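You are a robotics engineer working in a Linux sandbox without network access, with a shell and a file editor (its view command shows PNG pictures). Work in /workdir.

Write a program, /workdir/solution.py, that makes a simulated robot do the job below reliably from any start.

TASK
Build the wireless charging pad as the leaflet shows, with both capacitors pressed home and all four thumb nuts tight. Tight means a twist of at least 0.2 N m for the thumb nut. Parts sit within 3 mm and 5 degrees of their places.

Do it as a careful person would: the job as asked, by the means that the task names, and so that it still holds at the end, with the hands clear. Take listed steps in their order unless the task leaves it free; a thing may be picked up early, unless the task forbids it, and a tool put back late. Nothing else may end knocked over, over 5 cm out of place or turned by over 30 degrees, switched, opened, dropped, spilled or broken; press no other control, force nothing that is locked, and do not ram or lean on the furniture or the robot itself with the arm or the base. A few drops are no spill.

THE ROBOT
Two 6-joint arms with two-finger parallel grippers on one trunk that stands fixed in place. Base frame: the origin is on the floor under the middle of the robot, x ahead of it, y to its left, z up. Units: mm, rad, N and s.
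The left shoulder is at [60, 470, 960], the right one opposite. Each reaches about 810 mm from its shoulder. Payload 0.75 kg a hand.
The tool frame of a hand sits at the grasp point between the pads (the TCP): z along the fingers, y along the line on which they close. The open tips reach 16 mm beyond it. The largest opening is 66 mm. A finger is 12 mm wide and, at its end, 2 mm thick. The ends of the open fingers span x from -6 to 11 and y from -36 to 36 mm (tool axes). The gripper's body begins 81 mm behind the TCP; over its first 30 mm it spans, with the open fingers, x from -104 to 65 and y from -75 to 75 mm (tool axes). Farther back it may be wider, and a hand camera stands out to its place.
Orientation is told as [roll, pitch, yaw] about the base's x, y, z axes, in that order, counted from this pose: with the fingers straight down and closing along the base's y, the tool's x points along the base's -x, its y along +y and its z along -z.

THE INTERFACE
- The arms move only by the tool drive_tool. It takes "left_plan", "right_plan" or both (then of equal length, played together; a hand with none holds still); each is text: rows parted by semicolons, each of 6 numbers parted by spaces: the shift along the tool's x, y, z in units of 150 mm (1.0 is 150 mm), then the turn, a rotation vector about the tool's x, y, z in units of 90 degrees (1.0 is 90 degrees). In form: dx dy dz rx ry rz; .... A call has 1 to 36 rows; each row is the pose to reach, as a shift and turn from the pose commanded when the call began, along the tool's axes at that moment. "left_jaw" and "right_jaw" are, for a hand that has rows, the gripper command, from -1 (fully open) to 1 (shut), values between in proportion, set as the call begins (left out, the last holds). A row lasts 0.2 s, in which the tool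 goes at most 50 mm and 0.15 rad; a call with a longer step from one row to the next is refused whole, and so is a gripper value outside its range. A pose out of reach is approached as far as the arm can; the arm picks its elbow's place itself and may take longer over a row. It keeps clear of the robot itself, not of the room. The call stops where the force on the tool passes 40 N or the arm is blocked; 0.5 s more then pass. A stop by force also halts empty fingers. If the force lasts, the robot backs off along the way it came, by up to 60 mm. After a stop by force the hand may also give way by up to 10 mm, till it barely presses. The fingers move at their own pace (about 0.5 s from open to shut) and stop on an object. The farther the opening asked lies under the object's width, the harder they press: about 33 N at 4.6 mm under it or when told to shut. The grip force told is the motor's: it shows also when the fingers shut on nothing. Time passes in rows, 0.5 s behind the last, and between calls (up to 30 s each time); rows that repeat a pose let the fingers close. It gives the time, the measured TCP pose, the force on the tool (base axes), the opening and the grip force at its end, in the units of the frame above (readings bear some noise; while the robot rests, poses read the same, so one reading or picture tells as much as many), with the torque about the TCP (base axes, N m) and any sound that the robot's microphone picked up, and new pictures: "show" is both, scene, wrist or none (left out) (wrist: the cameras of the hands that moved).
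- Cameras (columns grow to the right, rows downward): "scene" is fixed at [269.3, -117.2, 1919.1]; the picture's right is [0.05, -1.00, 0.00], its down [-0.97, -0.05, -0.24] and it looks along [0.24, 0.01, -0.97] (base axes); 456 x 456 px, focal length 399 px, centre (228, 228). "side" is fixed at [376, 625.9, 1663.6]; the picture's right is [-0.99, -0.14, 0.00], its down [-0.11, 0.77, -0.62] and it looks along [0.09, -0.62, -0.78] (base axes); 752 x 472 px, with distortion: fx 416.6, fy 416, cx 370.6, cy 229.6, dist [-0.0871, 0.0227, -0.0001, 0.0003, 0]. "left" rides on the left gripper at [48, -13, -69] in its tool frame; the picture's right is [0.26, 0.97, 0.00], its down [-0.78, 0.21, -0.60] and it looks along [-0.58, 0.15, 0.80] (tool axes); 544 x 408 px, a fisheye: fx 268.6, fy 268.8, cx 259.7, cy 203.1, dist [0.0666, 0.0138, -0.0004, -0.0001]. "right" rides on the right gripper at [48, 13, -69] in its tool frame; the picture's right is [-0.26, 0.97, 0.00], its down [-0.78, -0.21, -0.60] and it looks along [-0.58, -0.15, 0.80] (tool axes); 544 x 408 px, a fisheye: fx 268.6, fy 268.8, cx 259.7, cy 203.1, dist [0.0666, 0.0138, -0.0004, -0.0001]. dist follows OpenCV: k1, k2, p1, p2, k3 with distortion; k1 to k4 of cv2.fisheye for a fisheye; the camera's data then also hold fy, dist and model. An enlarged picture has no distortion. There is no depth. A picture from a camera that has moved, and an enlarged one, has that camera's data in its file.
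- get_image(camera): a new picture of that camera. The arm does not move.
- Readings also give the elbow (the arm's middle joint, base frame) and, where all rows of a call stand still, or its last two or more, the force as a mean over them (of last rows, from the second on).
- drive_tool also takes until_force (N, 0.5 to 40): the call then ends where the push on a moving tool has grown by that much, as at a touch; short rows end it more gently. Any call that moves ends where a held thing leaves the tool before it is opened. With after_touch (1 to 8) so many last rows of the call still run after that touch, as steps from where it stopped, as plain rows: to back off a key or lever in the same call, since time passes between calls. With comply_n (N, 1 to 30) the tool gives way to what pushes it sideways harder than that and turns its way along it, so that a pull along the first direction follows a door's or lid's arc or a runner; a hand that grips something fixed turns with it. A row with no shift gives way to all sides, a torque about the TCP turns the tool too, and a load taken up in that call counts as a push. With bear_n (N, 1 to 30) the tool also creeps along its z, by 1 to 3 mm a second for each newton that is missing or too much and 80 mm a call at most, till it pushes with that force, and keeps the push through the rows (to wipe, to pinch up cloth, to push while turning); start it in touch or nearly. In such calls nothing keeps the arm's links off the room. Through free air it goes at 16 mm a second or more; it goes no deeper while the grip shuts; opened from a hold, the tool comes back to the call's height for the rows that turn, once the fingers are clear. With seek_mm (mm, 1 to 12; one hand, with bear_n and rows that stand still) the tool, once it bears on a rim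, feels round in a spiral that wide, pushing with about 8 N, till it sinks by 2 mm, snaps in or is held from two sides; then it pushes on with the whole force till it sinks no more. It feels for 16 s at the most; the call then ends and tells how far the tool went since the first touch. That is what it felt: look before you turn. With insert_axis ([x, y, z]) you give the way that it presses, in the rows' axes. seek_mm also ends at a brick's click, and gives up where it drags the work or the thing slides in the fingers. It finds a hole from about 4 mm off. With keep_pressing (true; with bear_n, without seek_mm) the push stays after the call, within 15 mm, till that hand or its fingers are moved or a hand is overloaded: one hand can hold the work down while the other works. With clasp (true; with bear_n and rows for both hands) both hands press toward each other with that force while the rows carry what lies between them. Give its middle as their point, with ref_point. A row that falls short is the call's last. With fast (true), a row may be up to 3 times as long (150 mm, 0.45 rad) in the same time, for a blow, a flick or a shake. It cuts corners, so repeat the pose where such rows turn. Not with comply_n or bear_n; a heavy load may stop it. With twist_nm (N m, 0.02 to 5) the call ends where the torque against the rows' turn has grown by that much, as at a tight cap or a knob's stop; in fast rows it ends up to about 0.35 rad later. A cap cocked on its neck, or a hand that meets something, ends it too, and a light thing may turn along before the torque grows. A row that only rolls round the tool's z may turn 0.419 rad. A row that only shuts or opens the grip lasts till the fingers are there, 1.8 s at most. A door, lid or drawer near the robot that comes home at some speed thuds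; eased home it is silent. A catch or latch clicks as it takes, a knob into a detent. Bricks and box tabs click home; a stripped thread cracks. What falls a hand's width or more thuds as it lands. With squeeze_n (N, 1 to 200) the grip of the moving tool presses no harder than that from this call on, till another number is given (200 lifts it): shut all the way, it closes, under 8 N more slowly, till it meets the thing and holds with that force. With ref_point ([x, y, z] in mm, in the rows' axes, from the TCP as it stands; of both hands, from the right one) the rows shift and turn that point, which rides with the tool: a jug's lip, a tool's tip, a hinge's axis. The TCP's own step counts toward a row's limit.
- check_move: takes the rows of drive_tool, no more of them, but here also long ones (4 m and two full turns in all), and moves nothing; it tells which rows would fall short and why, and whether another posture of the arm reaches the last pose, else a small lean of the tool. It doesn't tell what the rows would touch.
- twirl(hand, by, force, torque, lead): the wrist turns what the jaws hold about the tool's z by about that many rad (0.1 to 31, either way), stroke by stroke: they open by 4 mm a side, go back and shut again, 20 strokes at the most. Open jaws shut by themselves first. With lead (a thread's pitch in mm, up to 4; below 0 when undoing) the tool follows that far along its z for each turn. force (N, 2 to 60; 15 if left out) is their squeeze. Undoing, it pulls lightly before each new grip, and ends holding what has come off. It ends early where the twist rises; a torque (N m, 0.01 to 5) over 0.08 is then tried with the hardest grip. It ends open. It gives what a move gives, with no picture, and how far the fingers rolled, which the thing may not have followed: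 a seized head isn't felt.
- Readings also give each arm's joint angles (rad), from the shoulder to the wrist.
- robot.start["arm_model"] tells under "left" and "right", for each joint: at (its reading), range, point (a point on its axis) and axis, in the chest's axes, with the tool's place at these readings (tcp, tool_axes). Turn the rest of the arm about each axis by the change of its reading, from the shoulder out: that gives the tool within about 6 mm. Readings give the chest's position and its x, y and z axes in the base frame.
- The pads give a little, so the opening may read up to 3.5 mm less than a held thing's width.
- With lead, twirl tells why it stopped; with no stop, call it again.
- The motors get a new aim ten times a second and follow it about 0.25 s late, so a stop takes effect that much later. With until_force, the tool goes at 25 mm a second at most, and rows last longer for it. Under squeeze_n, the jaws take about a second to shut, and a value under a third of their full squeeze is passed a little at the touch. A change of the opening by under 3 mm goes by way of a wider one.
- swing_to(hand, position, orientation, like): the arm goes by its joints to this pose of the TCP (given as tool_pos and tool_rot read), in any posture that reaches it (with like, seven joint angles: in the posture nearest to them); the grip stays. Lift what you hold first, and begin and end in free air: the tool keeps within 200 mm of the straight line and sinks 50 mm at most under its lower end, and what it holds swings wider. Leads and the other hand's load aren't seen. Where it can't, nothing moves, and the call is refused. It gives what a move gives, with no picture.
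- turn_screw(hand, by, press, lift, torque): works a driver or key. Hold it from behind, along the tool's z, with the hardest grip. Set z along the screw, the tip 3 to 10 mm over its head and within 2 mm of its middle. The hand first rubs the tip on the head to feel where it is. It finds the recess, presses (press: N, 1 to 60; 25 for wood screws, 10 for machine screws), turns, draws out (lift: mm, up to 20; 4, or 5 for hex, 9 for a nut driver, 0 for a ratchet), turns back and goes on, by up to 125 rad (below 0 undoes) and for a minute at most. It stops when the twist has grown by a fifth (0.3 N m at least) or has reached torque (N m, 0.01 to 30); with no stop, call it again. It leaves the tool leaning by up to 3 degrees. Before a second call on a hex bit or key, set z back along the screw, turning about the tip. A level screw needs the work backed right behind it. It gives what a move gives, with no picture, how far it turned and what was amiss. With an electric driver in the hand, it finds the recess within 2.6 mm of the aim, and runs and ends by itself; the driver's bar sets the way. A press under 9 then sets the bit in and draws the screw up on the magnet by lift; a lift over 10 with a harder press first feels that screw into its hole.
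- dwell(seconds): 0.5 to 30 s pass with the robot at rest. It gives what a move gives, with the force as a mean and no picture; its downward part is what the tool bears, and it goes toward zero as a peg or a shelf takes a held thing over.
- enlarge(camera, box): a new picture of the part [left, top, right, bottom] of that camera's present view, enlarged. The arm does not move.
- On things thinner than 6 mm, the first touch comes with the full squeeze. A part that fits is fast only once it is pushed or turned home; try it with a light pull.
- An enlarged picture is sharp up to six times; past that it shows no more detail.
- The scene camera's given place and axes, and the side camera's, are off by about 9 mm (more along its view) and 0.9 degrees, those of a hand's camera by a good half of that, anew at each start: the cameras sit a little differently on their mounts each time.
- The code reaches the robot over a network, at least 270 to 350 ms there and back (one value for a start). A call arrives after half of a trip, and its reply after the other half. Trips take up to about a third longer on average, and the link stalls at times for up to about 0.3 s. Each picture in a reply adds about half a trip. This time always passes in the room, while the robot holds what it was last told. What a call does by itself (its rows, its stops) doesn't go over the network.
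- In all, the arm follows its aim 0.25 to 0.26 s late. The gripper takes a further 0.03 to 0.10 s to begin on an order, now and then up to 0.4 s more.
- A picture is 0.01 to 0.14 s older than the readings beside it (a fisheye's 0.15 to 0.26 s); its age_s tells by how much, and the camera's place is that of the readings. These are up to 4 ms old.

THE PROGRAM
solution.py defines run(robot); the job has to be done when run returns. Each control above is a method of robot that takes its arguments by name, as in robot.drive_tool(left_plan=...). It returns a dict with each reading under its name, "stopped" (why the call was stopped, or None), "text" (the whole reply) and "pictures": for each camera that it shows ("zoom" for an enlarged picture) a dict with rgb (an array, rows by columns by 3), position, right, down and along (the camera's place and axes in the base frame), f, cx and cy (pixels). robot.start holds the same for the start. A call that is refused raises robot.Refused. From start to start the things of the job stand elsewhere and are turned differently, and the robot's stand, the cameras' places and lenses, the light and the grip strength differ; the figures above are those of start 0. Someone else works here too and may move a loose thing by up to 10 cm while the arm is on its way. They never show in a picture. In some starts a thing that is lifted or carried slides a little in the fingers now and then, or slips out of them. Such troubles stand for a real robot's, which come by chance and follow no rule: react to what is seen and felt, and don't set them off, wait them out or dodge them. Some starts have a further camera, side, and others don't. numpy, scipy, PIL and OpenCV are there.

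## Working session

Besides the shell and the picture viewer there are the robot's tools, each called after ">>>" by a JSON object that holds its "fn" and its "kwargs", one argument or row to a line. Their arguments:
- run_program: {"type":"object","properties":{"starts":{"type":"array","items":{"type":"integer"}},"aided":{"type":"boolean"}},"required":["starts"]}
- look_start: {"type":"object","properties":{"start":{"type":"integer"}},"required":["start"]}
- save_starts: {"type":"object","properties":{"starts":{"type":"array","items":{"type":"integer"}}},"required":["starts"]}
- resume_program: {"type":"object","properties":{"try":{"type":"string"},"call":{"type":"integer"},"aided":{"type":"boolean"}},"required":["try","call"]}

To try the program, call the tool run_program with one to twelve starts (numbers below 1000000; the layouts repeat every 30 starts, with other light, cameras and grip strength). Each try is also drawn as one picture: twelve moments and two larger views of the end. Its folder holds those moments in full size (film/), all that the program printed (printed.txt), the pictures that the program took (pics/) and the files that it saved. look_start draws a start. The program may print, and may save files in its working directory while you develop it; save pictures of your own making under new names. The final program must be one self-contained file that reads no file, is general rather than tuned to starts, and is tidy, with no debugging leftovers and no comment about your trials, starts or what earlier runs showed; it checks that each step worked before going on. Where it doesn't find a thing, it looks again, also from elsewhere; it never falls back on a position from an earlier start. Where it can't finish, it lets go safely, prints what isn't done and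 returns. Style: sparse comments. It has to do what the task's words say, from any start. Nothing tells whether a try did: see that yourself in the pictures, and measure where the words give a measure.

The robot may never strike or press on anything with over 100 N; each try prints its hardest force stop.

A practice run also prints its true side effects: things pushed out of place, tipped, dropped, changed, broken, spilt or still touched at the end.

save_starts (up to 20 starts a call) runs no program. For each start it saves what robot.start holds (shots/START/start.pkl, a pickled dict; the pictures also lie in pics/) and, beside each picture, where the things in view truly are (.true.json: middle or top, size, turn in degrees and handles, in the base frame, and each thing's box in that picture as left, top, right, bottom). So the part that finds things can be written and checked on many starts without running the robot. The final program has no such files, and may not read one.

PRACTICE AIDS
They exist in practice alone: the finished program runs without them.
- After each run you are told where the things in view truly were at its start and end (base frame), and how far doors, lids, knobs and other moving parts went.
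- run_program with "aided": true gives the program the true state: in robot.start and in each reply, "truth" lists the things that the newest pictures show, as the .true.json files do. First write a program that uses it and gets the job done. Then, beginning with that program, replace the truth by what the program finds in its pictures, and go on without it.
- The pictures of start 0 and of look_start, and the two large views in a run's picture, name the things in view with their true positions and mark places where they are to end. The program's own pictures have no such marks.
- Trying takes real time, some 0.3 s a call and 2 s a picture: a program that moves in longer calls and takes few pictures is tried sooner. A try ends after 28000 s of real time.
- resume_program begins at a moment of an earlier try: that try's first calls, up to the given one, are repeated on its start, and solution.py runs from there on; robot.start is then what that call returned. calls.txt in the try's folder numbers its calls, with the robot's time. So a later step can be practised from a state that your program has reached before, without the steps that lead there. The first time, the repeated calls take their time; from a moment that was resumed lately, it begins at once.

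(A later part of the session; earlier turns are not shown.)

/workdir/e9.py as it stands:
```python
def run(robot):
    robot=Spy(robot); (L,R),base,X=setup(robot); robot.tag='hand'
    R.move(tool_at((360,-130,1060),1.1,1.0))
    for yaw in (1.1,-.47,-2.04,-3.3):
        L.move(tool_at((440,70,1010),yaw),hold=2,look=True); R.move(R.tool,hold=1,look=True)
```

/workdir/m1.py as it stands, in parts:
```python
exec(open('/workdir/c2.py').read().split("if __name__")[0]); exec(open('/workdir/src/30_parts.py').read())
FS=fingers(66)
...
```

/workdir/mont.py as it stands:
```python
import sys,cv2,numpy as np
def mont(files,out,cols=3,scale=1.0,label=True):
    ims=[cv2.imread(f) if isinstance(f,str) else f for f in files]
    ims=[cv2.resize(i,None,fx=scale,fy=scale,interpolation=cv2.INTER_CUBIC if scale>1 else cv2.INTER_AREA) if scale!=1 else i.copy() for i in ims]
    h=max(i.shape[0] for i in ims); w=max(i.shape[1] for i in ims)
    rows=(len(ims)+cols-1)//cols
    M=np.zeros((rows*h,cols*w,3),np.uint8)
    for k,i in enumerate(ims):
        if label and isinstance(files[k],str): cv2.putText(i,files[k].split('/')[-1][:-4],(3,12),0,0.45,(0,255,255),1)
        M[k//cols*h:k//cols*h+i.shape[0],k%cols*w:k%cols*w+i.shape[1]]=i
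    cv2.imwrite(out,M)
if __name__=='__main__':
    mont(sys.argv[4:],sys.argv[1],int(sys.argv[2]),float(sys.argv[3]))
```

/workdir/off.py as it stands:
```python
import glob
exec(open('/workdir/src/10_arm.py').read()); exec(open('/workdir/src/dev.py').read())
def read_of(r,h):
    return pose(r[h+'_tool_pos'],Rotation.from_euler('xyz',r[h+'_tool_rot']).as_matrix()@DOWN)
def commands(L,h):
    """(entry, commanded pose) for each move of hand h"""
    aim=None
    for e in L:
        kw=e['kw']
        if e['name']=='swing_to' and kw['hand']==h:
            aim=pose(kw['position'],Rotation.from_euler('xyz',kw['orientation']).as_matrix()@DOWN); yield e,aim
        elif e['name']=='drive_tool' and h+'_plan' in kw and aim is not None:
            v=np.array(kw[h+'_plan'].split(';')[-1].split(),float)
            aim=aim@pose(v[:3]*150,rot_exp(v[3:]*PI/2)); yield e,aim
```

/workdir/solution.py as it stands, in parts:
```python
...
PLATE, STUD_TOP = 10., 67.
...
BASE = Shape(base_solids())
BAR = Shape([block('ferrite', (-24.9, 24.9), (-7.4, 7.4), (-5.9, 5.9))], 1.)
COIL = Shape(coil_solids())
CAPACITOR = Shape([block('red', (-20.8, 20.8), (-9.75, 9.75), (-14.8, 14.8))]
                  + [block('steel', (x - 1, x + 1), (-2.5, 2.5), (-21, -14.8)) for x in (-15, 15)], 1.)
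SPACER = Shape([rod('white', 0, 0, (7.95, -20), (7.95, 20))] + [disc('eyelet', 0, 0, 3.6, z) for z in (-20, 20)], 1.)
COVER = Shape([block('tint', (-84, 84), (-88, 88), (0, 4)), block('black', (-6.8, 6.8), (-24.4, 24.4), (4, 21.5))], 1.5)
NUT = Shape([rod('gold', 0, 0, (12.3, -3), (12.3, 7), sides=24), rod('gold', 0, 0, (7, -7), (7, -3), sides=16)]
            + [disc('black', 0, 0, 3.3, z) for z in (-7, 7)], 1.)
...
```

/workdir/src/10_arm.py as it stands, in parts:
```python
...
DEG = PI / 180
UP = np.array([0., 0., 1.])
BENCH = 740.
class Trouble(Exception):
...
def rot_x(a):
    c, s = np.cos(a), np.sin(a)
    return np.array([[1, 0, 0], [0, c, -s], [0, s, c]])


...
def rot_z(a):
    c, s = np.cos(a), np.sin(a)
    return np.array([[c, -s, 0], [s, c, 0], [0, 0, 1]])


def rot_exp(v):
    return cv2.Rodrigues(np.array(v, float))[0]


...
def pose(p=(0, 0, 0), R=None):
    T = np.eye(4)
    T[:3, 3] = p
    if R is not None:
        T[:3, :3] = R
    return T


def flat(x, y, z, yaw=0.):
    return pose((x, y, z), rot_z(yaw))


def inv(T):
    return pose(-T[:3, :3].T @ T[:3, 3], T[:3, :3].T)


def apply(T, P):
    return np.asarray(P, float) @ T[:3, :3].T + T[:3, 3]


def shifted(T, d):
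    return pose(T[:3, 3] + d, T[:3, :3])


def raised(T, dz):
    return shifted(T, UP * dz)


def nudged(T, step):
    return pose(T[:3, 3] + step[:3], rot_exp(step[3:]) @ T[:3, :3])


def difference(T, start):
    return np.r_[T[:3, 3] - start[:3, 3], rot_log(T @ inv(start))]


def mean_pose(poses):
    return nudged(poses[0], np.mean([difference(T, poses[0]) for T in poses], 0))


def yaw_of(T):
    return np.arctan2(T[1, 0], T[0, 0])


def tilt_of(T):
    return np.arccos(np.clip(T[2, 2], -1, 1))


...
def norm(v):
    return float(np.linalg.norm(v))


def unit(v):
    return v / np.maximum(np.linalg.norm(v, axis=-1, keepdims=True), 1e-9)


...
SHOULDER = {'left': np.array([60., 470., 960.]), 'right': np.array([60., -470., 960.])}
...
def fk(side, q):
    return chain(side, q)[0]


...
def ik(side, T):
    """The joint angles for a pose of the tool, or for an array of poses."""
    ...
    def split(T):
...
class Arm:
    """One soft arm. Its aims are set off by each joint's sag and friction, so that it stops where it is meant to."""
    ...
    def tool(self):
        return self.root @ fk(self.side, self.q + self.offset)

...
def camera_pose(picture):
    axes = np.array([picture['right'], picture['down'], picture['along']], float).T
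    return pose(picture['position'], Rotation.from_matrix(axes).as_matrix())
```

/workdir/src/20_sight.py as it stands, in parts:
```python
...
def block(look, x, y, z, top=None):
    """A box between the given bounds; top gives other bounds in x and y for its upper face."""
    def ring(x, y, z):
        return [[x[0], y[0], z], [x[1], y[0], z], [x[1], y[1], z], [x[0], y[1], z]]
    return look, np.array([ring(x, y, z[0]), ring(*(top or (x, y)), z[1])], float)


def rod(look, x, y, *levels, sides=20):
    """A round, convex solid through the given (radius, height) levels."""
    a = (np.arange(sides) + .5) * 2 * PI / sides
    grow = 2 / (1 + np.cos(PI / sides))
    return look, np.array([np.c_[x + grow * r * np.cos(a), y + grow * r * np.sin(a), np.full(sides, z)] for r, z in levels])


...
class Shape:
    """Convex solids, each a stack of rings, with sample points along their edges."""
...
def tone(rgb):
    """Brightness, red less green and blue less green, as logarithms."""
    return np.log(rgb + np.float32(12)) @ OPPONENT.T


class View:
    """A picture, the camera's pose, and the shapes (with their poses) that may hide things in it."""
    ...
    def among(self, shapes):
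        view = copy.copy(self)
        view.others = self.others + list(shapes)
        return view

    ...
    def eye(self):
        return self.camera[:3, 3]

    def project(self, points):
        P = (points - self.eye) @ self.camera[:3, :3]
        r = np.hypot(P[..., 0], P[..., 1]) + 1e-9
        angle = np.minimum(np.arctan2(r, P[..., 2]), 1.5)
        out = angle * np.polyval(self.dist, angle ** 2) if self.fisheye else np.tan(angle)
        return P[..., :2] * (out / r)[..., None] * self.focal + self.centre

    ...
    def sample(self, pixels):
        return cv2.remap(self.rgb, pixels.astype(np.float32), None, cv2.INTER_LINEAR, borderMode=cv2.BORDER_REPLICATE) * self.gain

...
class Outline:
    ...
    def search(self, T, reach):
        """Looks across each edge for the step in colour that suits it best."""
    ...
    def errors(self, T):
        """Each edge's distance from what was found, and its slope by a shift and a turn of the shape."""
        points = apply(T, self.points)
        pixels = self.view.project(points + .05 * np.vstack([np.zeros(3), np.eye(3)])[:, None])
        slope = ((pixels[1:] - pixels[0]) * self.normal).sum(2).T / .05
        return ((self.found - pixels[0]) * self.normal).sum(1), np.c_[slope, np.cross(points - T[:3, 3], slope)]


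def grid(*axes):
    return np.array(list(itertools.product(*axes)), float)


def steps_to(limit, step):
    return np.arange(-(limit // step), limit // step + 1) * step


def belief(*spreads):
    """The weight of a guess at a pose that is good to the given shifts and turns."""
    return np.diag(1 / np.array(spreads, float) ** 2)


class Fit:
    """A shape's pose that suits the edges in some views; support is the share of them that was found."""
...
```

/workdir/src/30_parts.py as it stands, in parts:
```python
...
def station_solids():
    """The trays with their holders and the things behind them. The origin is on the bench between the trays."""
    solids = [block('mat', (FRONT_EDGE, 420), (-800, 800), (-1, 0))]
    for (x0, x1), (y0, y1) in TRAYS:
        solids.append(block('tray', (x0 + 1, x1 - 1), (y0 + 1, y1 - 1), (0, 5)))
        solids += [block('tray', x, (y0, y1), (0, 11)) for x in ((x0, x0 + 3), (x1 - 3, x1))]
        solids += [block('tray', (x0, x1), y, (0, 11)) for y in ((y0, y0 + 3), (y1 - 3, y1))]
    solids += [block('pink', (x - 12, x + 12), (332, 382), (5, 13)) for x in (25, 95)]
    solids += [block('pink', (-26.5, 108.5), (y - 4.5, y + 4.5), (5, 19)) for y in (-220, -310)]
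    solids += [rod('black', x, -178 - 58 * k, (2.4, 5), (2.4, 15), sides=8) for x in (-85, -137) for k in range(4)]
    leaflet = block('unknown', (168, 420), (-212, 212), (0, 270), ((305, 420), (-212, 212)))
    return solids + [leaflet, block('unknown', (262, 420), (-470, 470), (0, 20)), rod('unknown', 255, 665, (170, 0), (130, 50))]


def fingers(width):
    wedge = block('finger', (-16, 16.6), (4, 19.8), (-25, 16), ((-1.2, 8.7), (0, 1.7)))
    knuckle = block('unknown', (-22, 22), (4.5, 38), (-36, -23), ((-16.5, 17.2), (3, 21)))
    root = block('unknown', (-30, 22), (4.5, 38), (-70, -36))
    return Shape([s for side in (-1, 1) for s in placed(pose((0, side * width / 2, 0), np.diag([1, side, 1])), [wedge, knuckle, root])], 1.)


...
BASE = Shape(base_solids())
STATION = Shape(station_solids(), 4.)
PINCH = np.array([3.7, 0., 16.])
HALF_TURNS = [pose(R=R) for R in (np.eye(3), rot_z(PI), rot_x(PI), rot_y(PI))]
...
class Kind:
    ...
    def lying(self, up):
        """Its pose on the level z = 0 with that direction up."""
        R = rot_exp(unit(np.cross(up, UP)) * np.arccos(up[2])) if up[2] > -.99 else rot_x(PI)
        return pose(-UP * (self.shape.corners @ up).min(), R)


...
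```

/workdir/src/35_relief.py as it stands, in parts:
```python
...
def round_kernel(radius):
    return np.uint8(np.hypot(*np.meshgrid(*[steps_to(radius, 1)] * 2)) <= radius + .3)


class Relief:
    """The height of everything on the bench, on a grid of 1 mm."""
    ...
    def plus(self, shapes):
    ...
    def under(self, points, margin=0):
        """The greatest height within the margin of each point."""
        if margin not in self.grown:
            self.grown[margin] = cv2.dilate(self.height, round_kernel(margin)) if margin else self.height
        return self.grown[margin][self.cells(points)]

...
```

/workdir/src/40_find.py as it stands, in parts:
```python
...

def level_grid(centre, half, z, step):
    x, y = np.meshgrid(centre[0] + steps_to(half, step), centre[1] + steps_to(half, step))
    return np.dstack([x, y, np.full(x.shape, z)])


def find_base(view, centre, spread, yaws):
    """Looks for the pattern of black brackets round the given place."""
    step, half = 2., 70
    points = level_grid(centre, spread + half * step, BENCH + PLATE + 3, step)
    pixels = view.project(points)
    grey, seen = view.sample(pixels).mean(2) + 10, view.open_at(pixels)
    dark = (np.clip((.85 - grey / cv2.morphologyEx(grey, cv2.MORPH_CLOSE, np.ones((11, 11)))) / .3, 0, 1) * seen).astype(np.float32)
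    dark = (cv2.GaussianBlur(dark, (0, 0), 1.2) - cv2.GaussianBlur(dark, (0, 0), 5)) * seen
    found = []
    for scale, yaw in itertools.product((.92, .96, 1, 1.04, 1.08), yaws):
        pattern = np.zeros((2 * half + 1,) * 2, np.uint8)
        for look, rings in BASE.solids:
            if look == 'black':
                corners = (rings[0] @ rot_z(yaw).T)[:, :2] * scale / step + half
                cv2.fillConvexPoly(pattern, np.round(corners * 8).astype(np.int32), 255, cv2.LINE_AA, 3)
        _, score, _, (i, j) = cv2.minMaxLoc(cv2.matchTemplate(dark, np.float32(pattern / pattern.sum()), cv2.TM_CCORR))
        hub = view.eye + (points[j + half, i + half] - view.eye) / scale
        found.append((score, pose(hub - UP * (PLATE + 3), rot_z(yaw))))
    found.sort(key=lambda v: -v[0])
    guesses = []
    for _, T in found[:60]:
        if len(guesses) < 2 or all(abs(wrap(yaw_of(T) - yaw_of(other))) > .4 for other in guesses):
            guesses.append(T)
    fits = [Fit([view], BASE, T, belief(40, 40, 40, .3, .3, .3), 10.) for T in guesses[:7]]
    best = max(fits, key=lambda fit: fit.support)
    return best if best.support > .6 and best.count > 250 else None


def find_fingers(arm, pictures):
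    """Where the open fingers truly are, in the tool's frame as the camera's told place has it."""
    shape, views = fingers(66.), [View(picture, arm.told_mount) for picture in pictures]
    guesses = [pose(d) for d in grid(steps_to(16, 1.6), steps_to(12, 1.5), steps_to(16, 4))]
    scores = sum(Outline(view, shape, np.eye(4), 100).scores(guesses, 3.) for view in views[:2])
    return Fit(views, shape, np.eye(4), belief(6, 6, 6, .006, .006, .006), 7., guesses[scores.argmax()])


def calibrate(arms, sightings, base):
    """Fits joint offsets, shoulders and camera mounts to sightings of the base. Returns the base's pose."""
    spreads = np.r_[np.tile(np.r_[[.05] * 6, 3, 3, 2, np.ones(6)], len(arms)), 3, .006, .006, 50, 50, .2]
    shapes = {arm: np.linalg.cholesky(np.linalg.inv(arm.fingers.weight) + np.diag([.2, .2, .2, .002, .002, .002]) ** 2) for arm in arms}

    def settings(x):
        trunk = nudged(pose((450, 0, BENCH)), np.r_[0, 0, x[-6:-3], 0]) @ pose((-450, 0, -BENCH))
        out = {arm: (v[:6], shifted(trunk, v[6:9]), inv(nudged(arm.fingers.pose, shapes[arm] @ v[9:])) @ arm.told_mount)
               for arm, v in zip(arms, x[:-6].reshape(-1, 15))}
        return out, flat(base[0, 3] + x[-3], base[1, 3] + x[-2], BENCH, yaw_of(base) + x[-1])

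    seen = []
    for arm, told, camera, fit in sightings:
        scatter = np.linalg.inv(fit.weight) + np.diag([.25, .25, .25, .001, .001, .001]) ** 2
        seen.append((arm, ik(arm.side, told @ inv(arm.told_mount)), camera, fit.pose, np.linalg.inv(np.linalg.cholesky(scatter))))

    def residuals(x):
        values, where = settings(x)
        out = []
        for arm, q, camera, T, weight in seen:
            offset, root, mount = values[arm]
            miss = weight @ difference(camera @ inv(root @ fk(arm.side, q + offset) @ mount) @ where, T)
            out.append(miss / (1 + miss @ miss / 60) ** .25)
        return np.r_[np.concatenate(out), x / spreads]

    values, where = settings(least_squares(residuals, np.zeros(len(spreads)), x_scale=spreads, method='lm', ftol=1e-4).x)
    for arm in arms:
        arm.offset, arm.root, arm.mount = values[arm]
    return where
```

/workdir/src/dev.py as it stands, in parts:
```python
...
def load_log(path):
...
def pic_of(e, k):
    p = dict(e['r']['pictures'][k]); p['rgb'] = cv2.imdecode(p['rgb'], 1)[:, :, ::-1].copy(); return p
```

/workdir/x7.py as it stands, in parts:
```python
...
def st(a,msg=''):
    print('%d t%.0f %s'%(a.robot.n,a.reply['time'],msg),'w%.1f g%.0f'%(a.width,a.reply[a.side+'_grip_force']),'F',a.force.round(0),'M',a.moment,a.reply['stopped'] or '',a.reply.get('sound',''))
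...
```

```bash
cd /workdir && python3 - <<'EOF'
s=open('src/40_find.py').read()
a=s.index('def level_grid'); b=s.index('    dark = (np.clip')
s=s[:a]+'''def level_grid(centre, half, z, step):
    half = np.broadcast_to(half, 2)
    x, y = np.meshgrid(centre[0] + steps_to(half[0], step), centre[1] + steps_to(half[1], step))
    return np.dstack([x, y, np.full(x.shape, z)])


def find_base(view, centre, spread, yaws):
    """Looks for the pattern of black brackets round the given place."""
    step, half = 2., 70
    points = level_grid(centre, spread + half * step, BENCH + PLATE + 3, step)
    colours, seen = view.colours(points)
    grey = colours.mean(2) + 10
'''+s[b:]
s=s.replace("pose(hub - UP * (PLATE + 3), rot_z(yaw))","pose(hub - UP * 3, rot_z(yaw))")
s=s.replace("base[1, 3] + x[-2], BENCH, yaw_of","base[1, 3] + x[-2], BENCH + PLATE, yaw_of")
s+='''

def white_balance(views, base):
    """The gains that make the grey plate grey."""
    found = []
    for view in views:
        colours, seen = view.colours(apply(base, level_grid((20, 0), (100, 80), 0, 4)))
        found.append(colours[seen & (colours.min(2) > 60) & (colours.max(2) < 235)])
    cast = np.median(np.log(np.vstack(found) / np.vstack(found).mean(1, keepdims=True)), 0)
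    return views[0].gain * np.exp(-cast)
'''
open('src/40_find.py','w').write(s)
EOF
cat > src/45_detect.py <<'EOF'


# ---------------------------------------------------------------- finding the trays and the parts

HUES = {'mat': (-.165, -.085), 'tray': (-.105, .075), 'grey': (0, -.02), 'red': (.9, -.06), 'gold': (.25, -.92),
        'copper': (.45, -.32), 'pink': (.22, .03), 'beige': (.07, -.28)}


def share_of(hue, tones):
    """How surely each tone is of that hue and of no other."""
    odds = {}
    for name, (a, b) in HUES.items():
        spread = .045 + .18 * np.hypot(a, b)
        odds[name] = (1 + ((tones[..., 1] - a) ** 2 + (tones[..., 2] - b) ** 2) / (8 * spread ** 2)) ** -6
    return odds[hue] / sum(odds.values())


def worth(view, points):
    """A view counts for more the nearer it is and the steeper it looks down."""
    sight = view.eye - points
    return np.maximum(sight[..., 2], 0) ** 3 / (sight ** 2).sum(-1) ** 2.5 * 1e5


def evidence(views, points, hue, shade=0):
    """How far the views agree on the hue at a grid of points; with a shade, also on its being lighter or darker than round about."""
    total, weights = np.zeros(points.shape[:2]), np.zeros(points.shape[:2])
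    for view in views:
        rows, columns = np.nonzero(view.inside(view.project(points[::6, ::6])) & (worth(view, points[::6, ::6]) > .04))
        if len(rows):
            window = np.s_[max(6 * rows.min() - 6, 0):6 * rows.max() + 7, max(6 * columns.min() - 6, 0):6 * columns.max() + 7]
            colours, seen = view.colours(points[window])
            tones = tone(colours)
            share, weight = share_of(hue, tones), seen * worth(view, points[window])
            if shade:
                about = cv2.medianBlur(np.uint8(tones[..., 0] * 40), 31) / 40
                share *= np.clip(.5 + shade * (tones[..., 0] - about) / .3, 0, 1)
            total[window] += share * weight
            weights[window] += weight
    return np.float32(total / (weights + .02))


def match(image, outlines, step, ring=6.):
    """For each place of some outlines: the mean of the image inside them, less most of that just outside."""
    half = int((np.abs(np.vstack(outlines)).max() + ring) / step) + 2
    inside = np.zeros((2 * half + 1,) * 2, np.uint8)
    for outline in outlines:
        cv2.fillConvexPoly(inside, cv2.convexHull(np.int32(np.round((outline / step + half) * 8))), 1, cv2.LINE_8, 3)
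    outside = cv2.dilate(inside, round_kernel(int(ring / step))) - inside
    return cv2.filter2D(image, -1, np.float32(inside / inside.sum() - .7 * outside / outside.sum()), borderType=cv2.BORDER_CONSTANT)


def find_station(views, near):
    points = level_grid(near, (330, 600), BENCH + 6, 4.)
    blue, found = evidence(views, points, 'tray'), []
    for yaw in steps_to(20, 2) * DEG:
        trays = [grid(x, y) @ rot_z(yaw)[:2, :2].T for x, y in TRAYS]
        _, score, _, (i, j) = cv2.minMaxLoc(match(blue, trays, 4., 16.))
        found.append((score, flat(*points[j, i, :2], BENCH, yaw)))
    fit = Fit(views, STATION, max(found, key=lambda v: v[0])[1], belief(10, 10, .3, .001, .001, .05), 8.)
    return fit if fit.support > .3 else None


def best_views(views, point, count=3):
    seeing = [view for view in views if view.inside(view.project(point), 15)]
    return sorted(seeing, key=lambda view: -worth(view, point))[:count]


def tidy(kind, T):
    """A round part's turn about its own axis can't be seen: it is taken as the one that has its y level."""
    if not kind.round:
        return T
    if abs(T[2, 2]) > .99:
        return T @ flat(0, 0, 0, -yaw_of(T) * np.sign(T[2, 2]))
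    y = unit(np.cross(T[:3, 2], UP))
    return pose(T[:3, 3], np.c_[np.cross(y, T[:3, 2]), y, T[:3, 2]])


def levelled(kind, T, relief):
    """The pose in which the part lies flat on what is under it, if there is such a one close by."""
    ups = np.vstack([kind.rests @ turn[:3, :3] for turn in kind.turns])
    up = ups[(ups @ T[2, :3]).argmax()]
    axis = T[:3, :3] @ up
    if axis[2] < np.cos(12 * DEG):
        return None
    T = pose(T[:3, 3], rot_exp(unit(np.cross(axis, UP)) * np.arccos(min(axis[2], 1))) @ T[:3, :3])
    corners = apply(T, kind.shape.corners)
    feet = corners[corners[:, 2] < corners[:, 2].min() + .5]
    ground = relief.under(feet.mean(0) + np.linspace(0, .9, 12)[:, None, None] * (feet - feet.mean(0)))
    drops = np.array([np.median(ground), ground.max()]) - feet[:, 2].min()
    drop = drops[np.abs(drops).argmin()]
    return raised(T, drop) if abs(drop) < 4.5 else None


def top_shown(views, T):
    """Above 0 where the capacitor's printed face is seen to be its top, below 0 where its bottom."""
    total = 0.
    for view, side in itertools.product(views, (-1, 1)):
        points = apply(T, level_grid((0, 0), (11, 2.5), side * 14.8, .8))
        sight = view.eye - points.mean((0, 1))
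        facing = side * T[:3, 2] @ unit(sight)
        if facing > .15:
            colours, seen = view.colours(points)
            body = tone(view.sample(view.project(apply(T, level_grid((0, 0), (17, 7), side * 14.8, 1.)))))[..., 1]
            pale = 1 - tone(colours)[..., 1] / max(np.percentile(body, 85), .5)
            total += side * facing * 300 / norm(sight) * (np.clip(pale - .2, -.2, .2) * seen).mean()
    return total


def fit_loose(views, kind, guesses, relief, reach=6.):
    """The best of the fits from some guesses, laid flat where that suits the views as well."""
    fits = [Fit(views, kind.shape, T, belief(6, 6, 4, .25, .25, .3), reach) for T in guesses]
    best = None
    for fit in sorted(fits, key=lambda fit: -fit.support)[:3]:
        fit.flat, level = False, levelled(kind, tidy(kind, fit.pose), relief)
        if level is not None:
            other = Fit(views, kind.shape, level, belief(5, 5, .3, .004, .004, .3), 3.)
            other.flat, other.support = True, other.support + .08
            fit = other if other.support > fit.support else fit
        best = fit if best is None or fit.support > best.support else best
    best.pose = tidy(kind, best.pose)
    return best


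def fit_part(views, kind, guesses, relief, reach=6.):
    fit = fit_loose(views, kind, guesses, relief, reach)
    if kind is CAPACITOR and fit.support > .3 and top_shown(views, fit.pose) < 0:
        fit = fit_loose(views, kind, [fit.pose @ HALF_TURNS[2]], relief, 3.)
    return fit


def find_parts(views, kind, count, centre, half, relief):
    """Up to so many fits of parts of a kind in an area, the best first."""
    step = 4. if kind is COIL else 2.
    points = level_grid(centre, half, 0., step)
    floor = relief.floor(points)
    points[..., 2] = floor + (21 if kind is COVER else 9)
    image = evidence(views, points, kind.hue, kind.shade) * (relief.under(points, 4) > BENCH - 1)
    body, trials = kind.shape.solids[0][1].reshape(-1, 3), []
    for up in kind.rests:
        yaws = [0.] if kind is COIL or (kind.round and up[2]) else np.arange(0, 180, 10) * DEG
        poses = [flat(0, 0, 0, yaw) @ kind.lying(up) for yaw in yaws]
        scores = np.array([match(image, [apply(T, body)[:, :2]], step) for T in poses])
        trials.append((poses, scores.max(0), scores.argmax(0)))
    score, fits = np.max([trial[1] for trial in trials], 0), []
    for _ in range(2 * count + 4):
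        peak = np.unravel_index(score.argmax(), score.shape)
        if score[peak] < .2:
            break
        distance = np.linalg.norm(points[..., :2] - points[peak][:2], axis=2)
        near = [view.among((kind.shape, fit.pose) for fit in fits) for view in best_views(views, points[peak])]
        guesses = []
        for poses, scores, which in trials:
            at = np.unravel_index(np.where(distance < 12, scores, -1).argmax(), score.shape)
            guesses += alternatives(near, kind, shifted(poses[which[at]], np.r_[points[at][:2], floor[at]]), relief)
        fit = fit_part(near, kind, guesses, relief)
        score[distance < 12] = 0
        if fit.support > .45 and fit.count > 25 and all(norm(fit.pose[:3, 3] - other.pose[:3, 3]) > 11 for other in fits):
            fit.views, fit.match = near, float(np.max([trial[1][peak] for trial in trials]))
            fits.append(fit)
            corners = apply(fit.pose, body)[:, :2] - points[0, 0, :2]
            covered = cv2.fillConvexPoly(np.zeros(score.shape, np.uint8), cv2.convexHull(np.int32(corners / step + .5)), 1)
            score[cv2.dilate(covered, round_kernel(2)) > 0] = 0
    return sorted(fits, key=lambda fit: -fit.support - fit.match)[:count]


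def alternatives(views, kind, T, relief):
    """Guesses at a part's pose, given where its outline lies."""
    if kind is COIL:
        turned = [T @ flat(0, 0, 0, yaw) for yaw in np.arange(0, 360, 3) * DEG]
        tab = np.array([apply(other, grid((80, 88, 102), (-24, -5, 0, 5, 24), [3])) for other in turned])
        beige = sum(share_of('beige', tone(view.sample(view.project(tab)))).mean(1) for view in views)
        return [turned[ndimage.uniform_filter1d(beige, 3, mode='wrap').argmax()]] if views else [T]
    if kind is COVER:
        return [T, raised(T, relief.under(apply(T, level_grid((0, 0), 80, 0, 4))).max() - T[2, 3])]
    if kind is CAPACITOR and abs(T[2, 1]) > .9:
        return [T] + [raised(T @ pose(R=rot_x(a)), 5) for a in (-.6, .6)]
    return [T]
EOF
cat > p0.py <<'EOF'
exec(open('/workdir/geo.py').read())
for f in ('30_parts','35_relief','40_find','45_detect'): exec(compile(open(f'/workdir/src/{f}.py').read(),f,'exec'))
NOM={0:(600,-60),1:(500,90),2:(500,40),3:(450,-60),4:(600,90),5:(550,-10),6:(600,40),7:(500,-10),8:(500,-10),24:(500,-10),9:(500,-60),11:(500,-60),10:(550,90),12:(550,90),17:(550,90),25:(550,90),29:(550,90),13:(600,40),21:(600,40),14:(500,90),15:(500,90),16:(500,90),20:(500,90),18:(500,40),19:(500,40),27:(500,40),22:(550,40),23:(500,-110),26:(600,90),28:(600,90)}
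NAMES={'ferrite bar':BAR,'copper coil':COIL,'film capacitor':CAPACITOR,'spacer':SPACER,'clear cover':COVER,'thumb nut':NUT}
class Fake:
    def __init__(s,start): s.start=start
def full(e):
    r=dict(e['r']); r['pictures']={k:pic_of(e,k) for k in r['pictures']}; return r
def arms_of(L,cal=None):
    r=full(L[0]); A={s:Arm(Fake(r),s) for s in SHOULDER}
    if cal:
        for s,a in A.items(): a.offset,a.root,a.mount,a.told_mount=cal['arms'][s]
    return A
def view_at(a,p,w=66.):
    q=ik(a.side,camera_pose(p)@inv(a.told_mount)); tool=a.root@fk(a.side,q+a.offset)
    v=View(p,tool@a.mount,[(fingers(w),tool)]); v.tool=tool; return v
def truth_base(truth):
    b=[t for t in truth if t['name']=='pad base'][0]
    return flat(*b['centre'][:2],751,(b['yaw']+90)*DEG)@flat(-24,0,0)
def load(run):
    L=load_log(f'runs/{run}/log.pkl'); cal=pickle.load(open(f'runs/{run}/cal.pkl','rb'))
    if cal['base'][2,3]<745:
        cal['base']=raised(cal['base'],11); cal['arms']={s:(v[0],raised(v[1],1),v[2],v[3]) for s,v in cal['arms'].items()}
    A=arms_of(L,cal); V=[]; side=None
    for e in L[1:]:
        for k in e['r']['pictures']:
            if k in A: side=k
            if k in A or k=='zoom':
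                v=view_at(A[side],pic_of(e,k),e['r'].get(side+'_gripper_width',66.)); v.tag,v.kind,v.side,v.n=e['tag'],k,side,e['n']; V.append(v)
    truth=L[0]['r'].get('truth'); X=np.eye(4)
    if truth: X=cal['base']@inv(truth_base(truth))
    return L,A,V,cal['base'],truth,X
EOF
sed -i 's/^def draw(view, items, scale=2, gamma=.75):\n    im=np.clip(view.rgb/XX/' geo.py
cat > d1.py <<'EOF'
exec(open('/workdir/p0.py').read())
def survey(run,show=False):
    L,A,V,base,truth,X=load(run); t0=time.time()
    for s in A:
        g=white_balance([v.among([(BASE,base)]) for v in V if v.side==s and v.tag=='cal'],base)
        for v in V:
            if v.side==s: v.gain=np.float32(g)
    W=[v.among([(BASE,base)]) for v in V if v.tag=='survey']
    f=find_station(W,base[:2,3]); st=f.pose; n=int(run.split('start')[1])
    mats=[np.median(tone(v.sample(v.project(apply(st,level_grid((-195,sg*300),(10,200),0,4))))).reshape(-1,3),0)[1:] for v,sg in ((W[1],1),(W[8],-1))]
    print(run,'station %.2f'%f.support,difference(st,X@flat(*NOM[n],740))*[1,1,1,57,57,57],'mat',*mats)
    W=[v.among([(STATION,st)]) for v in W]; relief=Relief(st[:3,3]).plus([(STATION,st),(BASE,base)]); out=[]
    for kind in (COIL,COVER,CAPACITOR,NUT,SPACER,BAR):
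        fits=find_parts(W,kind,len(kind.seats)+2,st[:2,3],(260,600),relief); msg=''
        for k,f in enumerate(fits):
            T=inv(X)@f.pose; c=apply(T,(kind.shape.corners.min(0)+kind.shape.corners.max(0))/2)
            tt=[t for t in truth if NAMES.get(t['name']) is kind]; t=min(tt,key=lambda t:norm(c-t['centre'])); d=norm(c-t['centre'])
            msg+=' | %s%.2f %.2f %s%s'%('X ' if k>=len(kind.seats) else '',f.support,f.match,'%.1f'%d if d<20 else '-','' if f.flat else ' T%.0f/%d'%(tilt_of(T)/DEG,t['tilt']))
            if kind is CAPACITOR: msg+=' tilt%.0f/%d top%.2f'%(tilt_of(T)/DEG,t['tilt'],top_shown(f.views,f.pose))
        print('  ',kind.name[:6],len(fits),msg); fits=fits[:len(kind.seats)]; out+=[(kind,f) for f in fits]
        W=[v.among((kind.shape,f.pose) for f in fits) for v in W]
    print('   %.1fs'%(time.time()-t0))
    pickle.dump(dict(base=base,station=st,parts=[(k.name,f.pose,f.flat) for k,f in out]),open(f'v/world{n}.pkl','wb'))
    return out
if __name__=='__main__':
    for s in sys.argv[1:]: survey(f'010_start{s}')
EOF
export OMP_NUM_THREADS=1; python3 d1.py 28 15 16
```

```text
010_start28 station 0.59 [ 0.43  0.07 -0.04  0.02  0.   -0.11] mat [-0.15 -0.05] [-0.16 -0.06]
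   coil 1  | 0.68 0.60 1.7
   cover 1  | 0.73 0.50 0.7
   capaci 2  | 0.57 0.72 1.5 T61/65 tilt61/65 top0.01 | 0.64 0.58 0.5 tilt0/0 top0.27
   thumb  4  | 0.72 0.83 - | 0.69 0.85 - | 0.66 0.83 - | 0.53 0.81 0.7
   spacer 6  | 0.94 0.51 - T85/0 | 1.00 0.45 - T85/0 | 0.92 0.51 0.5 | 0.92 0.44 0.5 | X 0.90 0.41 0.5 | X 0.49 0.47 -
   ferrit 8  | 0.83 0.53 1.9 | 0.85 0.50 1.3 | 0.70 0.53 1.8 | 0.69 0.51 3.7 T2/0 | 0.84 0.34 - T80/0 | 0.60 0.49 2.9 T92/0 | X 0.59 0.47 3.3 T79/0 | X 0.65 0.41 - T15/0
   15.8s
010_start15 station 0.64 [ 0.51 -0.12  0.04  0.02 -0.    0.22] mat [-0.15 -0.05] [-0.18 -0.08]
   coil 1  | 0.80 0.66 1.5
   cover 3  | 0.83 0.59 1.7 | X 0.58 0.47 - T17/0 | X 0.56 0.42 - T2/0
   capaci 2  | 0.74 0.83 6.7 tilt90/90 top0.02 | 0.82 0.57 2.7 tilt0/0 top0.38
   thumb  4  | 0.76 0.87 - | 0.74 0.85 - | 0.72 0.84 0.5 | 0.68 0.74 -
   spacer 3  | 0.49 0.49 - T9/0 | 0.50 0.46 - | 0.51 0.44 -
   ferrit 8  | 0.82 0.61 0.3 | 0.81 0.59 2.3 | 0.81 0.56 3.2 | 0.79 0.56 1.5 | 0.81 0.53 1.1 | 0.96 0.36 - | X 0.62 0.56 1.2 | X 0.67 0.43 -
   17.1s
010_start16 station 0.54 [-0.93  0.09  0.02  0.    0.    0.05] mat [-0.15 -0.06] [-0.16 -0.06]
   coil 1  | 0.74 0.66 1.6
   cover 3  | 0.76 0.56 1.4 | X 0.62 0.46 - T5/0 | X 0.45 0.47 - T4/0
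   capaci 2  | 0.80 0.51 2.1 tilt0/3 top0.38 | 0.69 0.59 2.3 T2/2 tilt2/2 top0.49
   thumb  4  | 0.69 0.84 0.3 | 0.60 0.82 - | 0.59 0.82 - | 0.51 0.53 -
   spacer 2  | 0.82 0.68 2.0 T95/90 | 0.49 0.44 - T16/0
   ferrit 8  | 0.82 0.59 2.7 | 0.82 0.58 1.8 | 0.77 0.60 1.5 | 0.76 0.60 1.9 | 0.76 0.56 0.9 | 0.72 0.56 2.1 | X 0.77 0.34 - T14/0 | X 0.61 0.45 - T71/0
   19.5s
```

```bash
cd /workdir && export OMP_NUM_THREADS=1 && cat >> geo.py <<'EOF'
def crop(view,outline,T,half=32,scale=3,text=''):
    c=view.project(T[:3,3]); M=np.float32([[scale,0,scale*(half-c[0]+.5)-.5],[0,scale,scale*(half-c[1]+.5)-.5]])
    im=cv2.warpAffine(np.uint8(255*(np.clip(view.rgb*view.gain,0,255)/255.)**.8),M,(2*half*scale,)*2,flags=cv2.INTER_CUBIC)[:,:,::-1].copy()
    if outline is not None and len(outline):
        if not hasattr(outline,'found'): outline.search(T,2.)
        px=view.project(apply(T,outline.points)); e,_=outline.errors(T)
        for p,m,x in zip(px,outline.merit,e):
            col=(0,255,0) if m>0 and abs(x)<.8 else (0,200,255) if m>0 else (255,0,255)
            cv2.circle(im,tuple(np.round((M@np.r_[p,1])*8).astype(int)),5,col,-1,cv2.LINE_AA,3)
    cv2.putText(im,text,(2,12),0,.42,(0,255,255),1); return im
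def crops(fit,n=3,text='',**kw):
    ims=[crop(o.view,o,fit.pose,text=text if k==0 else '',**kw) for k,o in enumerate(fit.outlines[:n])]
    return ims+[np.zeros_like(ims[0])]*(n-len(ims))
EOF
cat > d2.py <<'EOF'
exec(open('/workdir/d1.py').read().split("if __name__")[0])
ims=[]
for s in (28,15,16):
    out=survey(f'010_start{s}')
    for k,f in out:
        if k is SPACER or (k is BAR and s==28): ims+=crops(f,text='%d %.2f %.2f'%(s,f.support,f.match),half=36,scale=2)
mont(ims,'v/a.png',9,1)
EOF
python3 d2.py >/dev/null
```

```text
(no output)
```

View /workdir/v/a.png

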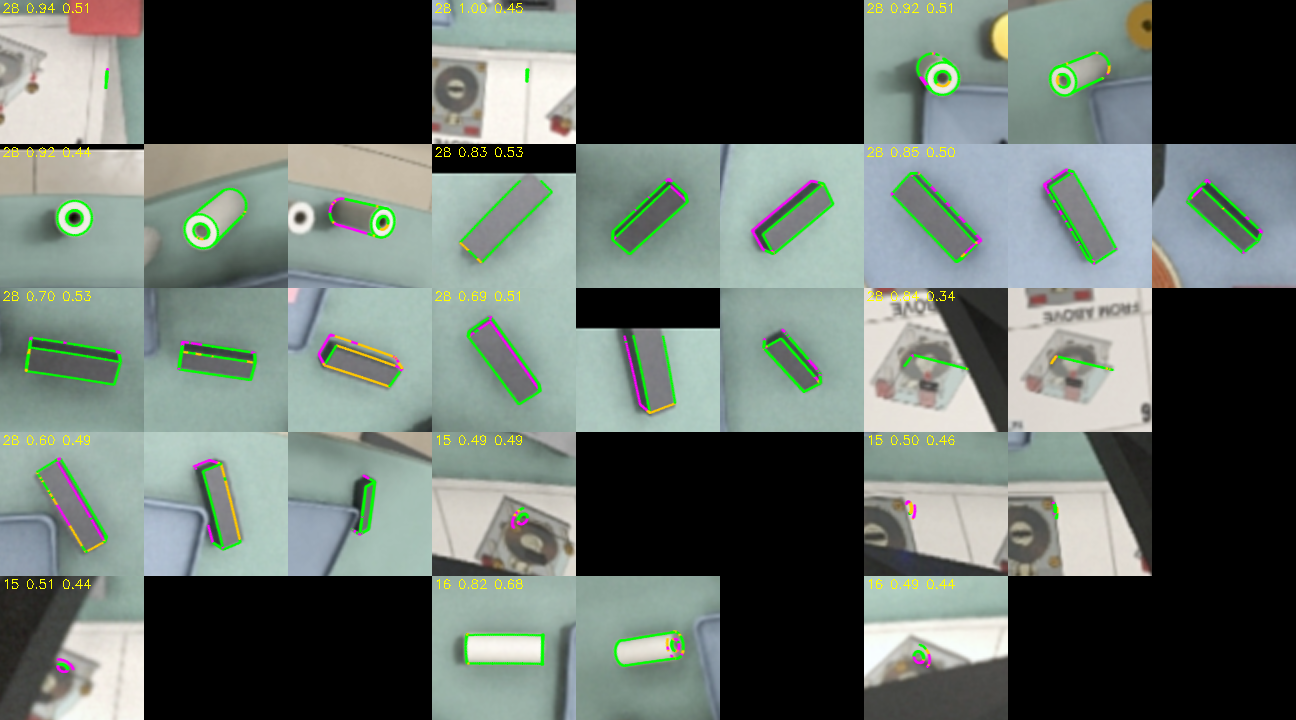

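```bash
cd /workdir && export OMP_NUM_THREADS=1 && python3 - <<'EOF'
s=open('src/30_parts.py').read()
s=s.replace('''    """The trays with their holders and the things behind them. The origin is on the bench between the trays."""''','''    """The bench and the trays with their holders. The origin is on the bench between the trays."""''')
a=s.index("    solids += [rod('black', x, -178"); b=s.index('def fingers')
s=s[:a]+'''    return solids + [rod('black', x, -178 - 58 * k, (2.4, 5), (2.4, 15), sides=8) for x in (-85, -137) for k in range(4)]


def backdrop_solids():
    """The leaflet, the trays of leads and the cloth, which are only to be kept clear of."""
    return [block('unknown', (168, 420), (-212, 212), (0, 270), ((305, 420), (-212, 212))),
            block('unknown', (262, 420), (-470, 470), (0, 20)), rod('unknown', 255, 665, (170, 0), (130, 50))]


'''+s[b:]
s=s.replace("STATION = Shape(station_solids(), 4.)\n","STATION, BACKDROP = Shape(station_solids(), 4.), Shape(backdrop_solids(), 50.)\n")
open('src/30_parts.py','w').write(s)
s=open('src/40_find.py').read()
a=s.index('def calibrate'); b=s.index('def white_balance')
s=s[:a]+'''def calibrate(arms, sightings, places):
    """Fits joint offsets, shoulders and camera mounts to sightings of shapes that stand level. Returns their places."""
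    n = 15 * len(arms)
    spreads = np.r_[np.tile(np.r_[[.05] * 6, 3, 3, 2, np.ones(6)], len(arms)), 3, .006, .006, np.tile([50, 50, .2], len(places))]
    doubts = {arm: np.linalg.cholesky(np.linalg.inv(arm.fingers.weight) + np.diag([.2, .2, .2, .002, .002, .002]) ** 2) for arm in arms}

    def settings(x):
        trunk = nudged(pose((450, 0, BENCH)), np.r_[0, 0, x[n:n + 3], 0]) @ pose((-450, 0, -BENCH))
        values = {arm: (v[:6], shifted(trunk, v[6:9]), inv(nudged(arm.fingers.pose, doubts[arm] @ v[9:])) @ arm.told_mount)
                  for arm, v in zip(arms, x[:n].reshape(-1, 15))}
        return values, {shape: flat(*T[:2, 3] + v[:2], T[2, 3], yaw_of(T) + v[2])
                        for (shape, T), v in zip(places.items(), x[n + 3:].reshape(-1, 3))}

    seen = []
    for arm, view, shape, fit in sightings:
        doubt = np.linalg.inv(fit.weight) + np.diag([.25, .25, .25, .001, .001, .001]) ** 2 * (1 if shape is BASE else 4)
        seen.append((arm, view.joints, view.camera, shape, fit.pose, np.linalg.inv(np.linalg.cholesky(doubt))))

    def residuals(x):
        values, where = settings(x)
        out = []
        for arm, q, camera, shape, T, weight in seen:
            offset, root, mount = values[arm]
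            miss = weight @ difference(camera @ inv(root @ fk(arm.side, q + offset) @ mount) @ where[shape], T)
            out.append(miss / (1 + miss @ miss / 60) ** .25)
        return np.r_[np.concatenate(out), x / spreads]

    values, where = settings(least_squares(residuals, np.zeros(len(spreads)), x_scale=spreads, method='lm', ftol=1e-4).x)
    for arm in arms:
        arm.offset, arm.root, arm.mount = values[arm]
    return where


'''+s[b:]
open('src/40_find.py','w').write(s)
s=open('src/45_detect.py').read()
s=s.replace("""        best = fit if best is None or fit.support > best.support else best
""","""        fit.merit = fit.support + .1 * (abs(fit.pose[2, 2]) > .95)
        best = fit if best is None or fit.merit > best.merit else best
""").replace("    for fit in sorted(fits, key=lambda fit: -fit.support)[:3]:","    for fit in sorted(fits, key=lambda fit: -fit.support)[:3]:")
open('src/45_detect.py','w').write(s)
EOF
cat > d1.py <<'EOF'
exec(open('/workdir/p0.py').read())
def reshot(A,v,p):
    a=A[v.side]; tool=a.root@fk(a.side,v.joints+a.offset); w=copy.copy(v); w.camera=tool@a.mount; w.others=[(v.others[0][0],tool)]; return w
def survey(run,show=False):
    L,A,V,base,truth,X=load(run); t0=time.time(); sight=[]
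    for s,a in A.items():
        a.fingers=find_fingers(a,[pic_of(e,s) for e in L if s in e['r']['pictures']][:2])
        g=white_balance([v.among([(BASE,base)]) for v in V if v.side==s and v.tag=='cal'],base)
        for v in V:
            if v.side==s:
                v.gain=np.float32(g); v.joints=ik(s,inv(a.root)@v.tool)-a.offset
                if v.tag!='survey':
                    f=Fit([v],BASE,base,belief(40,40,40,.3,.3,.3),5.)
                    if f.support>.6: sight.append((a,v,BASE,f))
    S=[v for v in V if v.tag=='survey']; W=[v.among([(BASE,base)]) for v in S]
    f=find_station(W,base[:2,3]); st=f.pose; n=int(run.split('start')[1]); s0=f.support
    for v in W:
        f=Fit([v],STATION,st,belief(20,20,20,.1,.1,.1),6.)
        if show: print('   %.2f'%f.support,f.count,(apply(f.pose@inv(st),v.eye*[1,1,0]+[0,0,740])-v.eye*[1,1,0]-[0,0,740]),difference(f.pose,st)[3:]*57)
        if f.support>.4 and f.count>150: sight.append((A[v.side],v,STATION,f))
    P=calibrate(list(A.values()),sight,{BASE:base,STATION:st}); base,st=P[BASE],P[STATION]; X=base@inv(truth_base(truth))
    W=[reshot(A,v,None).among([(BASE,base)]) for v in S]
    f=Fit(W,STATION,st,belief(.1,.1,.1,.0001,.0001,.0001),3.)
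    print(run,'station %.2f -> %.2f'%(s0,f.support),len(sight),difference(st,X@flat(*NOM[n],740))*[1,1,1,57,57,57],'%.1fs'%(time.time()-t0))
    X=mean_pose([st@inv(flat(*NOM[n],740))])
    W=[v.among([(STATION,st),(BACKDROP,st)]) for v in W]; relief=Relief(st[:3,3]).plus([(STATION,st),(BASE,base)]); out=[]
    for kind in (COIL,COVER,CAPACITOR,NUT,SPACER,BAR):
        fits=find_parts(W,kind,len(kind.seats)+1,st[:2,3],(260,600),relief); msg=''
        for k,f in enumerate(fits):
            T=inv(X)@f.pose; c=apply(T,(kind.shape.corners.min(0)+kind.shape.corners.max(0))/2)
            tt=[t for t in truth if NAMES.get(t['name']) is kind]; t=min(tt,key=lambda t:norm(c-t['centre'])); d=norm(c-t['centre'])
            msg+=' | %s%.2f %.2f %s%s'%('X ' if k>=len(kind.seats) else '',f.support,f.match,'%.1f'%d if d<20 else '-','' if f.flat else ' T')
            if kind is CAPACITOR or abs(T[2,2])<.99: msg+=' %.0f/%d'%(tilt_of(T)/DEG,t['tilt'])
            if kind is CAPACITOR: msg+=' top%.2f'%top_shown(f.views,f.pose)
        print('  ',kind.name[:6],len(fits),msg); fits=fits[:len(kind.seats)]; out+=[(kind,f) for f in fits]
        W=[v.among((kind.shape,f.pose) for f in fits) for v in W]
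    print('   %.1fs'%(time.time()-t0))
    pickle.dump(dict(base=base,station=st,parts=[(k.name,f.pose,f.flat) for k,f in out]),open(f'v/world{n}.pkl','wb'))
    return out
if __name__=='__main__':
    for s in sys.argv[1:]: survey(f'010_start{s}',len(sys.argv)==2)
EOF
python3 -m cProfile -s cumtime d1.py 28 | head -60 | cut -c1-170
```

```text
   0.62 377 [-0.91  0.48  1.52] [0.   0.08 0.1 ]
   0.57 256 [0.99 2.57 1.97] [ 0.2   1.47 -0.18]
   0.73 180 [-0.54  0.41  0.65] [ 0.3  -0.2  -0.01]
   0.75 155 [ 2.82 -0.4  -0.22] [ 0.04 -0.91  0.06]
   0.71 123 [ 3.02 -0.19 -5.96] [-0.59 -0.87 -0.32]
   0.77 190 [ 0.45  0.55 -1.75] [-0.15 -0.3   0.01]
   0.66 270 [-1.02  1.13  2.77] [0.64 0.28 0.15]
   0.57 387 [-0.4  -0.43 -0.03] [0.1  0.02 0.2 ]
   0.70 456 [ 0.11 -0.21  0.53] [ 0.14  0.22 -0.02]
   0.74 307 [ 0.53 -0.44 -0.4 ] [ 0.24 -0.2   0.15]
   0.69 172 [-0.29 -1.04 -0.26] [ 0.08 -0.2   0.37]
   0.61 124 [ 1.73  0.18 -3.65] [ 0.63 -0.07  0.32]
   0.64 234 [ 0.59 -0.12 -3.5 ] [ 0.58 -0.3   0.13]
   0.60 326 [ 0.44 -0.3  -2.3 ] [0.58 0.09 0.16]
010_start28 station 0.57 -> 0.59 26 [ 0.1   0.23 -0.04  0.    0.   -0.03] 3.6s
   coil 1  | 0.71 0.59 0.6
   cover 1  | 0.73 0.49 0.5
   capaci 2  | 0.59 0.75 0.3 T 61/65 top0.00 | 0.67 0.59 0.5 0/0 top0.31
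   thumb  4  | 0.73 0.83 - | 0.70 0.85 - | 0.66 0.84 - | 0.51 0.82 0.6
   spacer 5  | 0.93 0.50 0.4 | 0.93 0.44 0.7 | 0.92 0.41 0.2 | 0.77 0.42 - T 96/0 | X 0.54 0.39 - 90/0
   ferrit 7  | 0.83 0.53 1.2 | 0.85 0.51 0.4 | 0.69 0.52 0.2 | 0.70 0.51 2.3 T | 0.71 0.40 - T 11/0 | 0.62 0.47 0.8 | X 0.57 0.49 3.4
   23.4s
         6290879 function calls (6271494 primitive calls) in 24.218 seconds

   Ordered by: cumulative time

   ncalls  tottime  percall  cumtime  percall filename:lineno(function)
    537/1    0.019    0.000   24.243   24.243 {built-in method builtins.exec}
        1    0.003    0.003   24.243   24.243 d1.py:1(<module>)
        1    0.007    0.007   23.581   23.581 d1.py:4(survey)
        6    0.149    0.025   19.497    3.249 45_detect:132(find_parts)
      269    0.236    0.001   13.766    0.051 <string>:257(__init__)
       55    0.004    0.000   12.634    0.230 45_detect:125(fit_part)
       56    0.006    0.000   12.101    0.216 45_detect:109(fit_loose)
     1652    0.661    0.000    9.593    0.006 <string>:149(cast)
    21331    5.441    0.000    8.651    0.000 <string>:75(hit)
     2060    0.019    0.000    6.587    0.003 <string>:261(<genexpr>)
     1527    0.446    0.000    6.585    0.004 <string>:165(__init__)
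      125    0.131    0.001    5.761    0.046 <string>:141(colours)
        7    0.074    0.011    5.538    0.791 45_detect:24(evidence)
     4365    0.922    0.000    4.129    0.001 <string>:212(search)
   183627    4.042    0.000    4.042    0.000 {method 'reduce' of 'numpy.ufunc' objects}
    17847    0.011    0.000    2.238    0.000 <string>:269(<genexpr>)
    13095    0.348    0.000    2.227    0.000 <string>:233(errors)
    28736    1.370    0.000    1.827    0.000 <string>:121(project)
5006/5003    0.085    0.000    1.610    0.000 {built-in method builtins.sum}
       72    0.005    0.000    1.524    0.021 __init__.py:1(<module>)
    33351    0.021    0.000    1.303    0.000 {method 'max' of 'numpy.ndarray' objects}
    33351    0.012    0.000    1.281    0.000 _methods.py:41(_amax)
    43531    0.317    0.000    1.247    0.000 _linalg.py:2623(norm)
      169    0.019    0.000    1.237    0.007 45_detect:42(match)
    28763    0.015    0.000    1.226    0.000 {method 'min' of 'numpy.ndarray' objects}
    28763    0.009    0.000    1.211    0.000 _methods.py:45(_amin)
    17460    0.337    0.000    1.201    0.000 <string>:221(<genexpr>)
      169    1.170    0.007    1.170    0.007 {filter2D}
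    13246    0.393    0.000    0.997    0.000 <string>:138(sample)
     4369    0.286    0.000    0.828    0.000 <string>:195(agreement)
        1    0.002    0.002    0.782    0.782 45_detect:52(find_station)
        7    0.001    0.000    0.744    0.106 45_detect:94(top_shown)
    15447    0.243    0.000    0.735    0.000 numeric.py:1556(cross)
```

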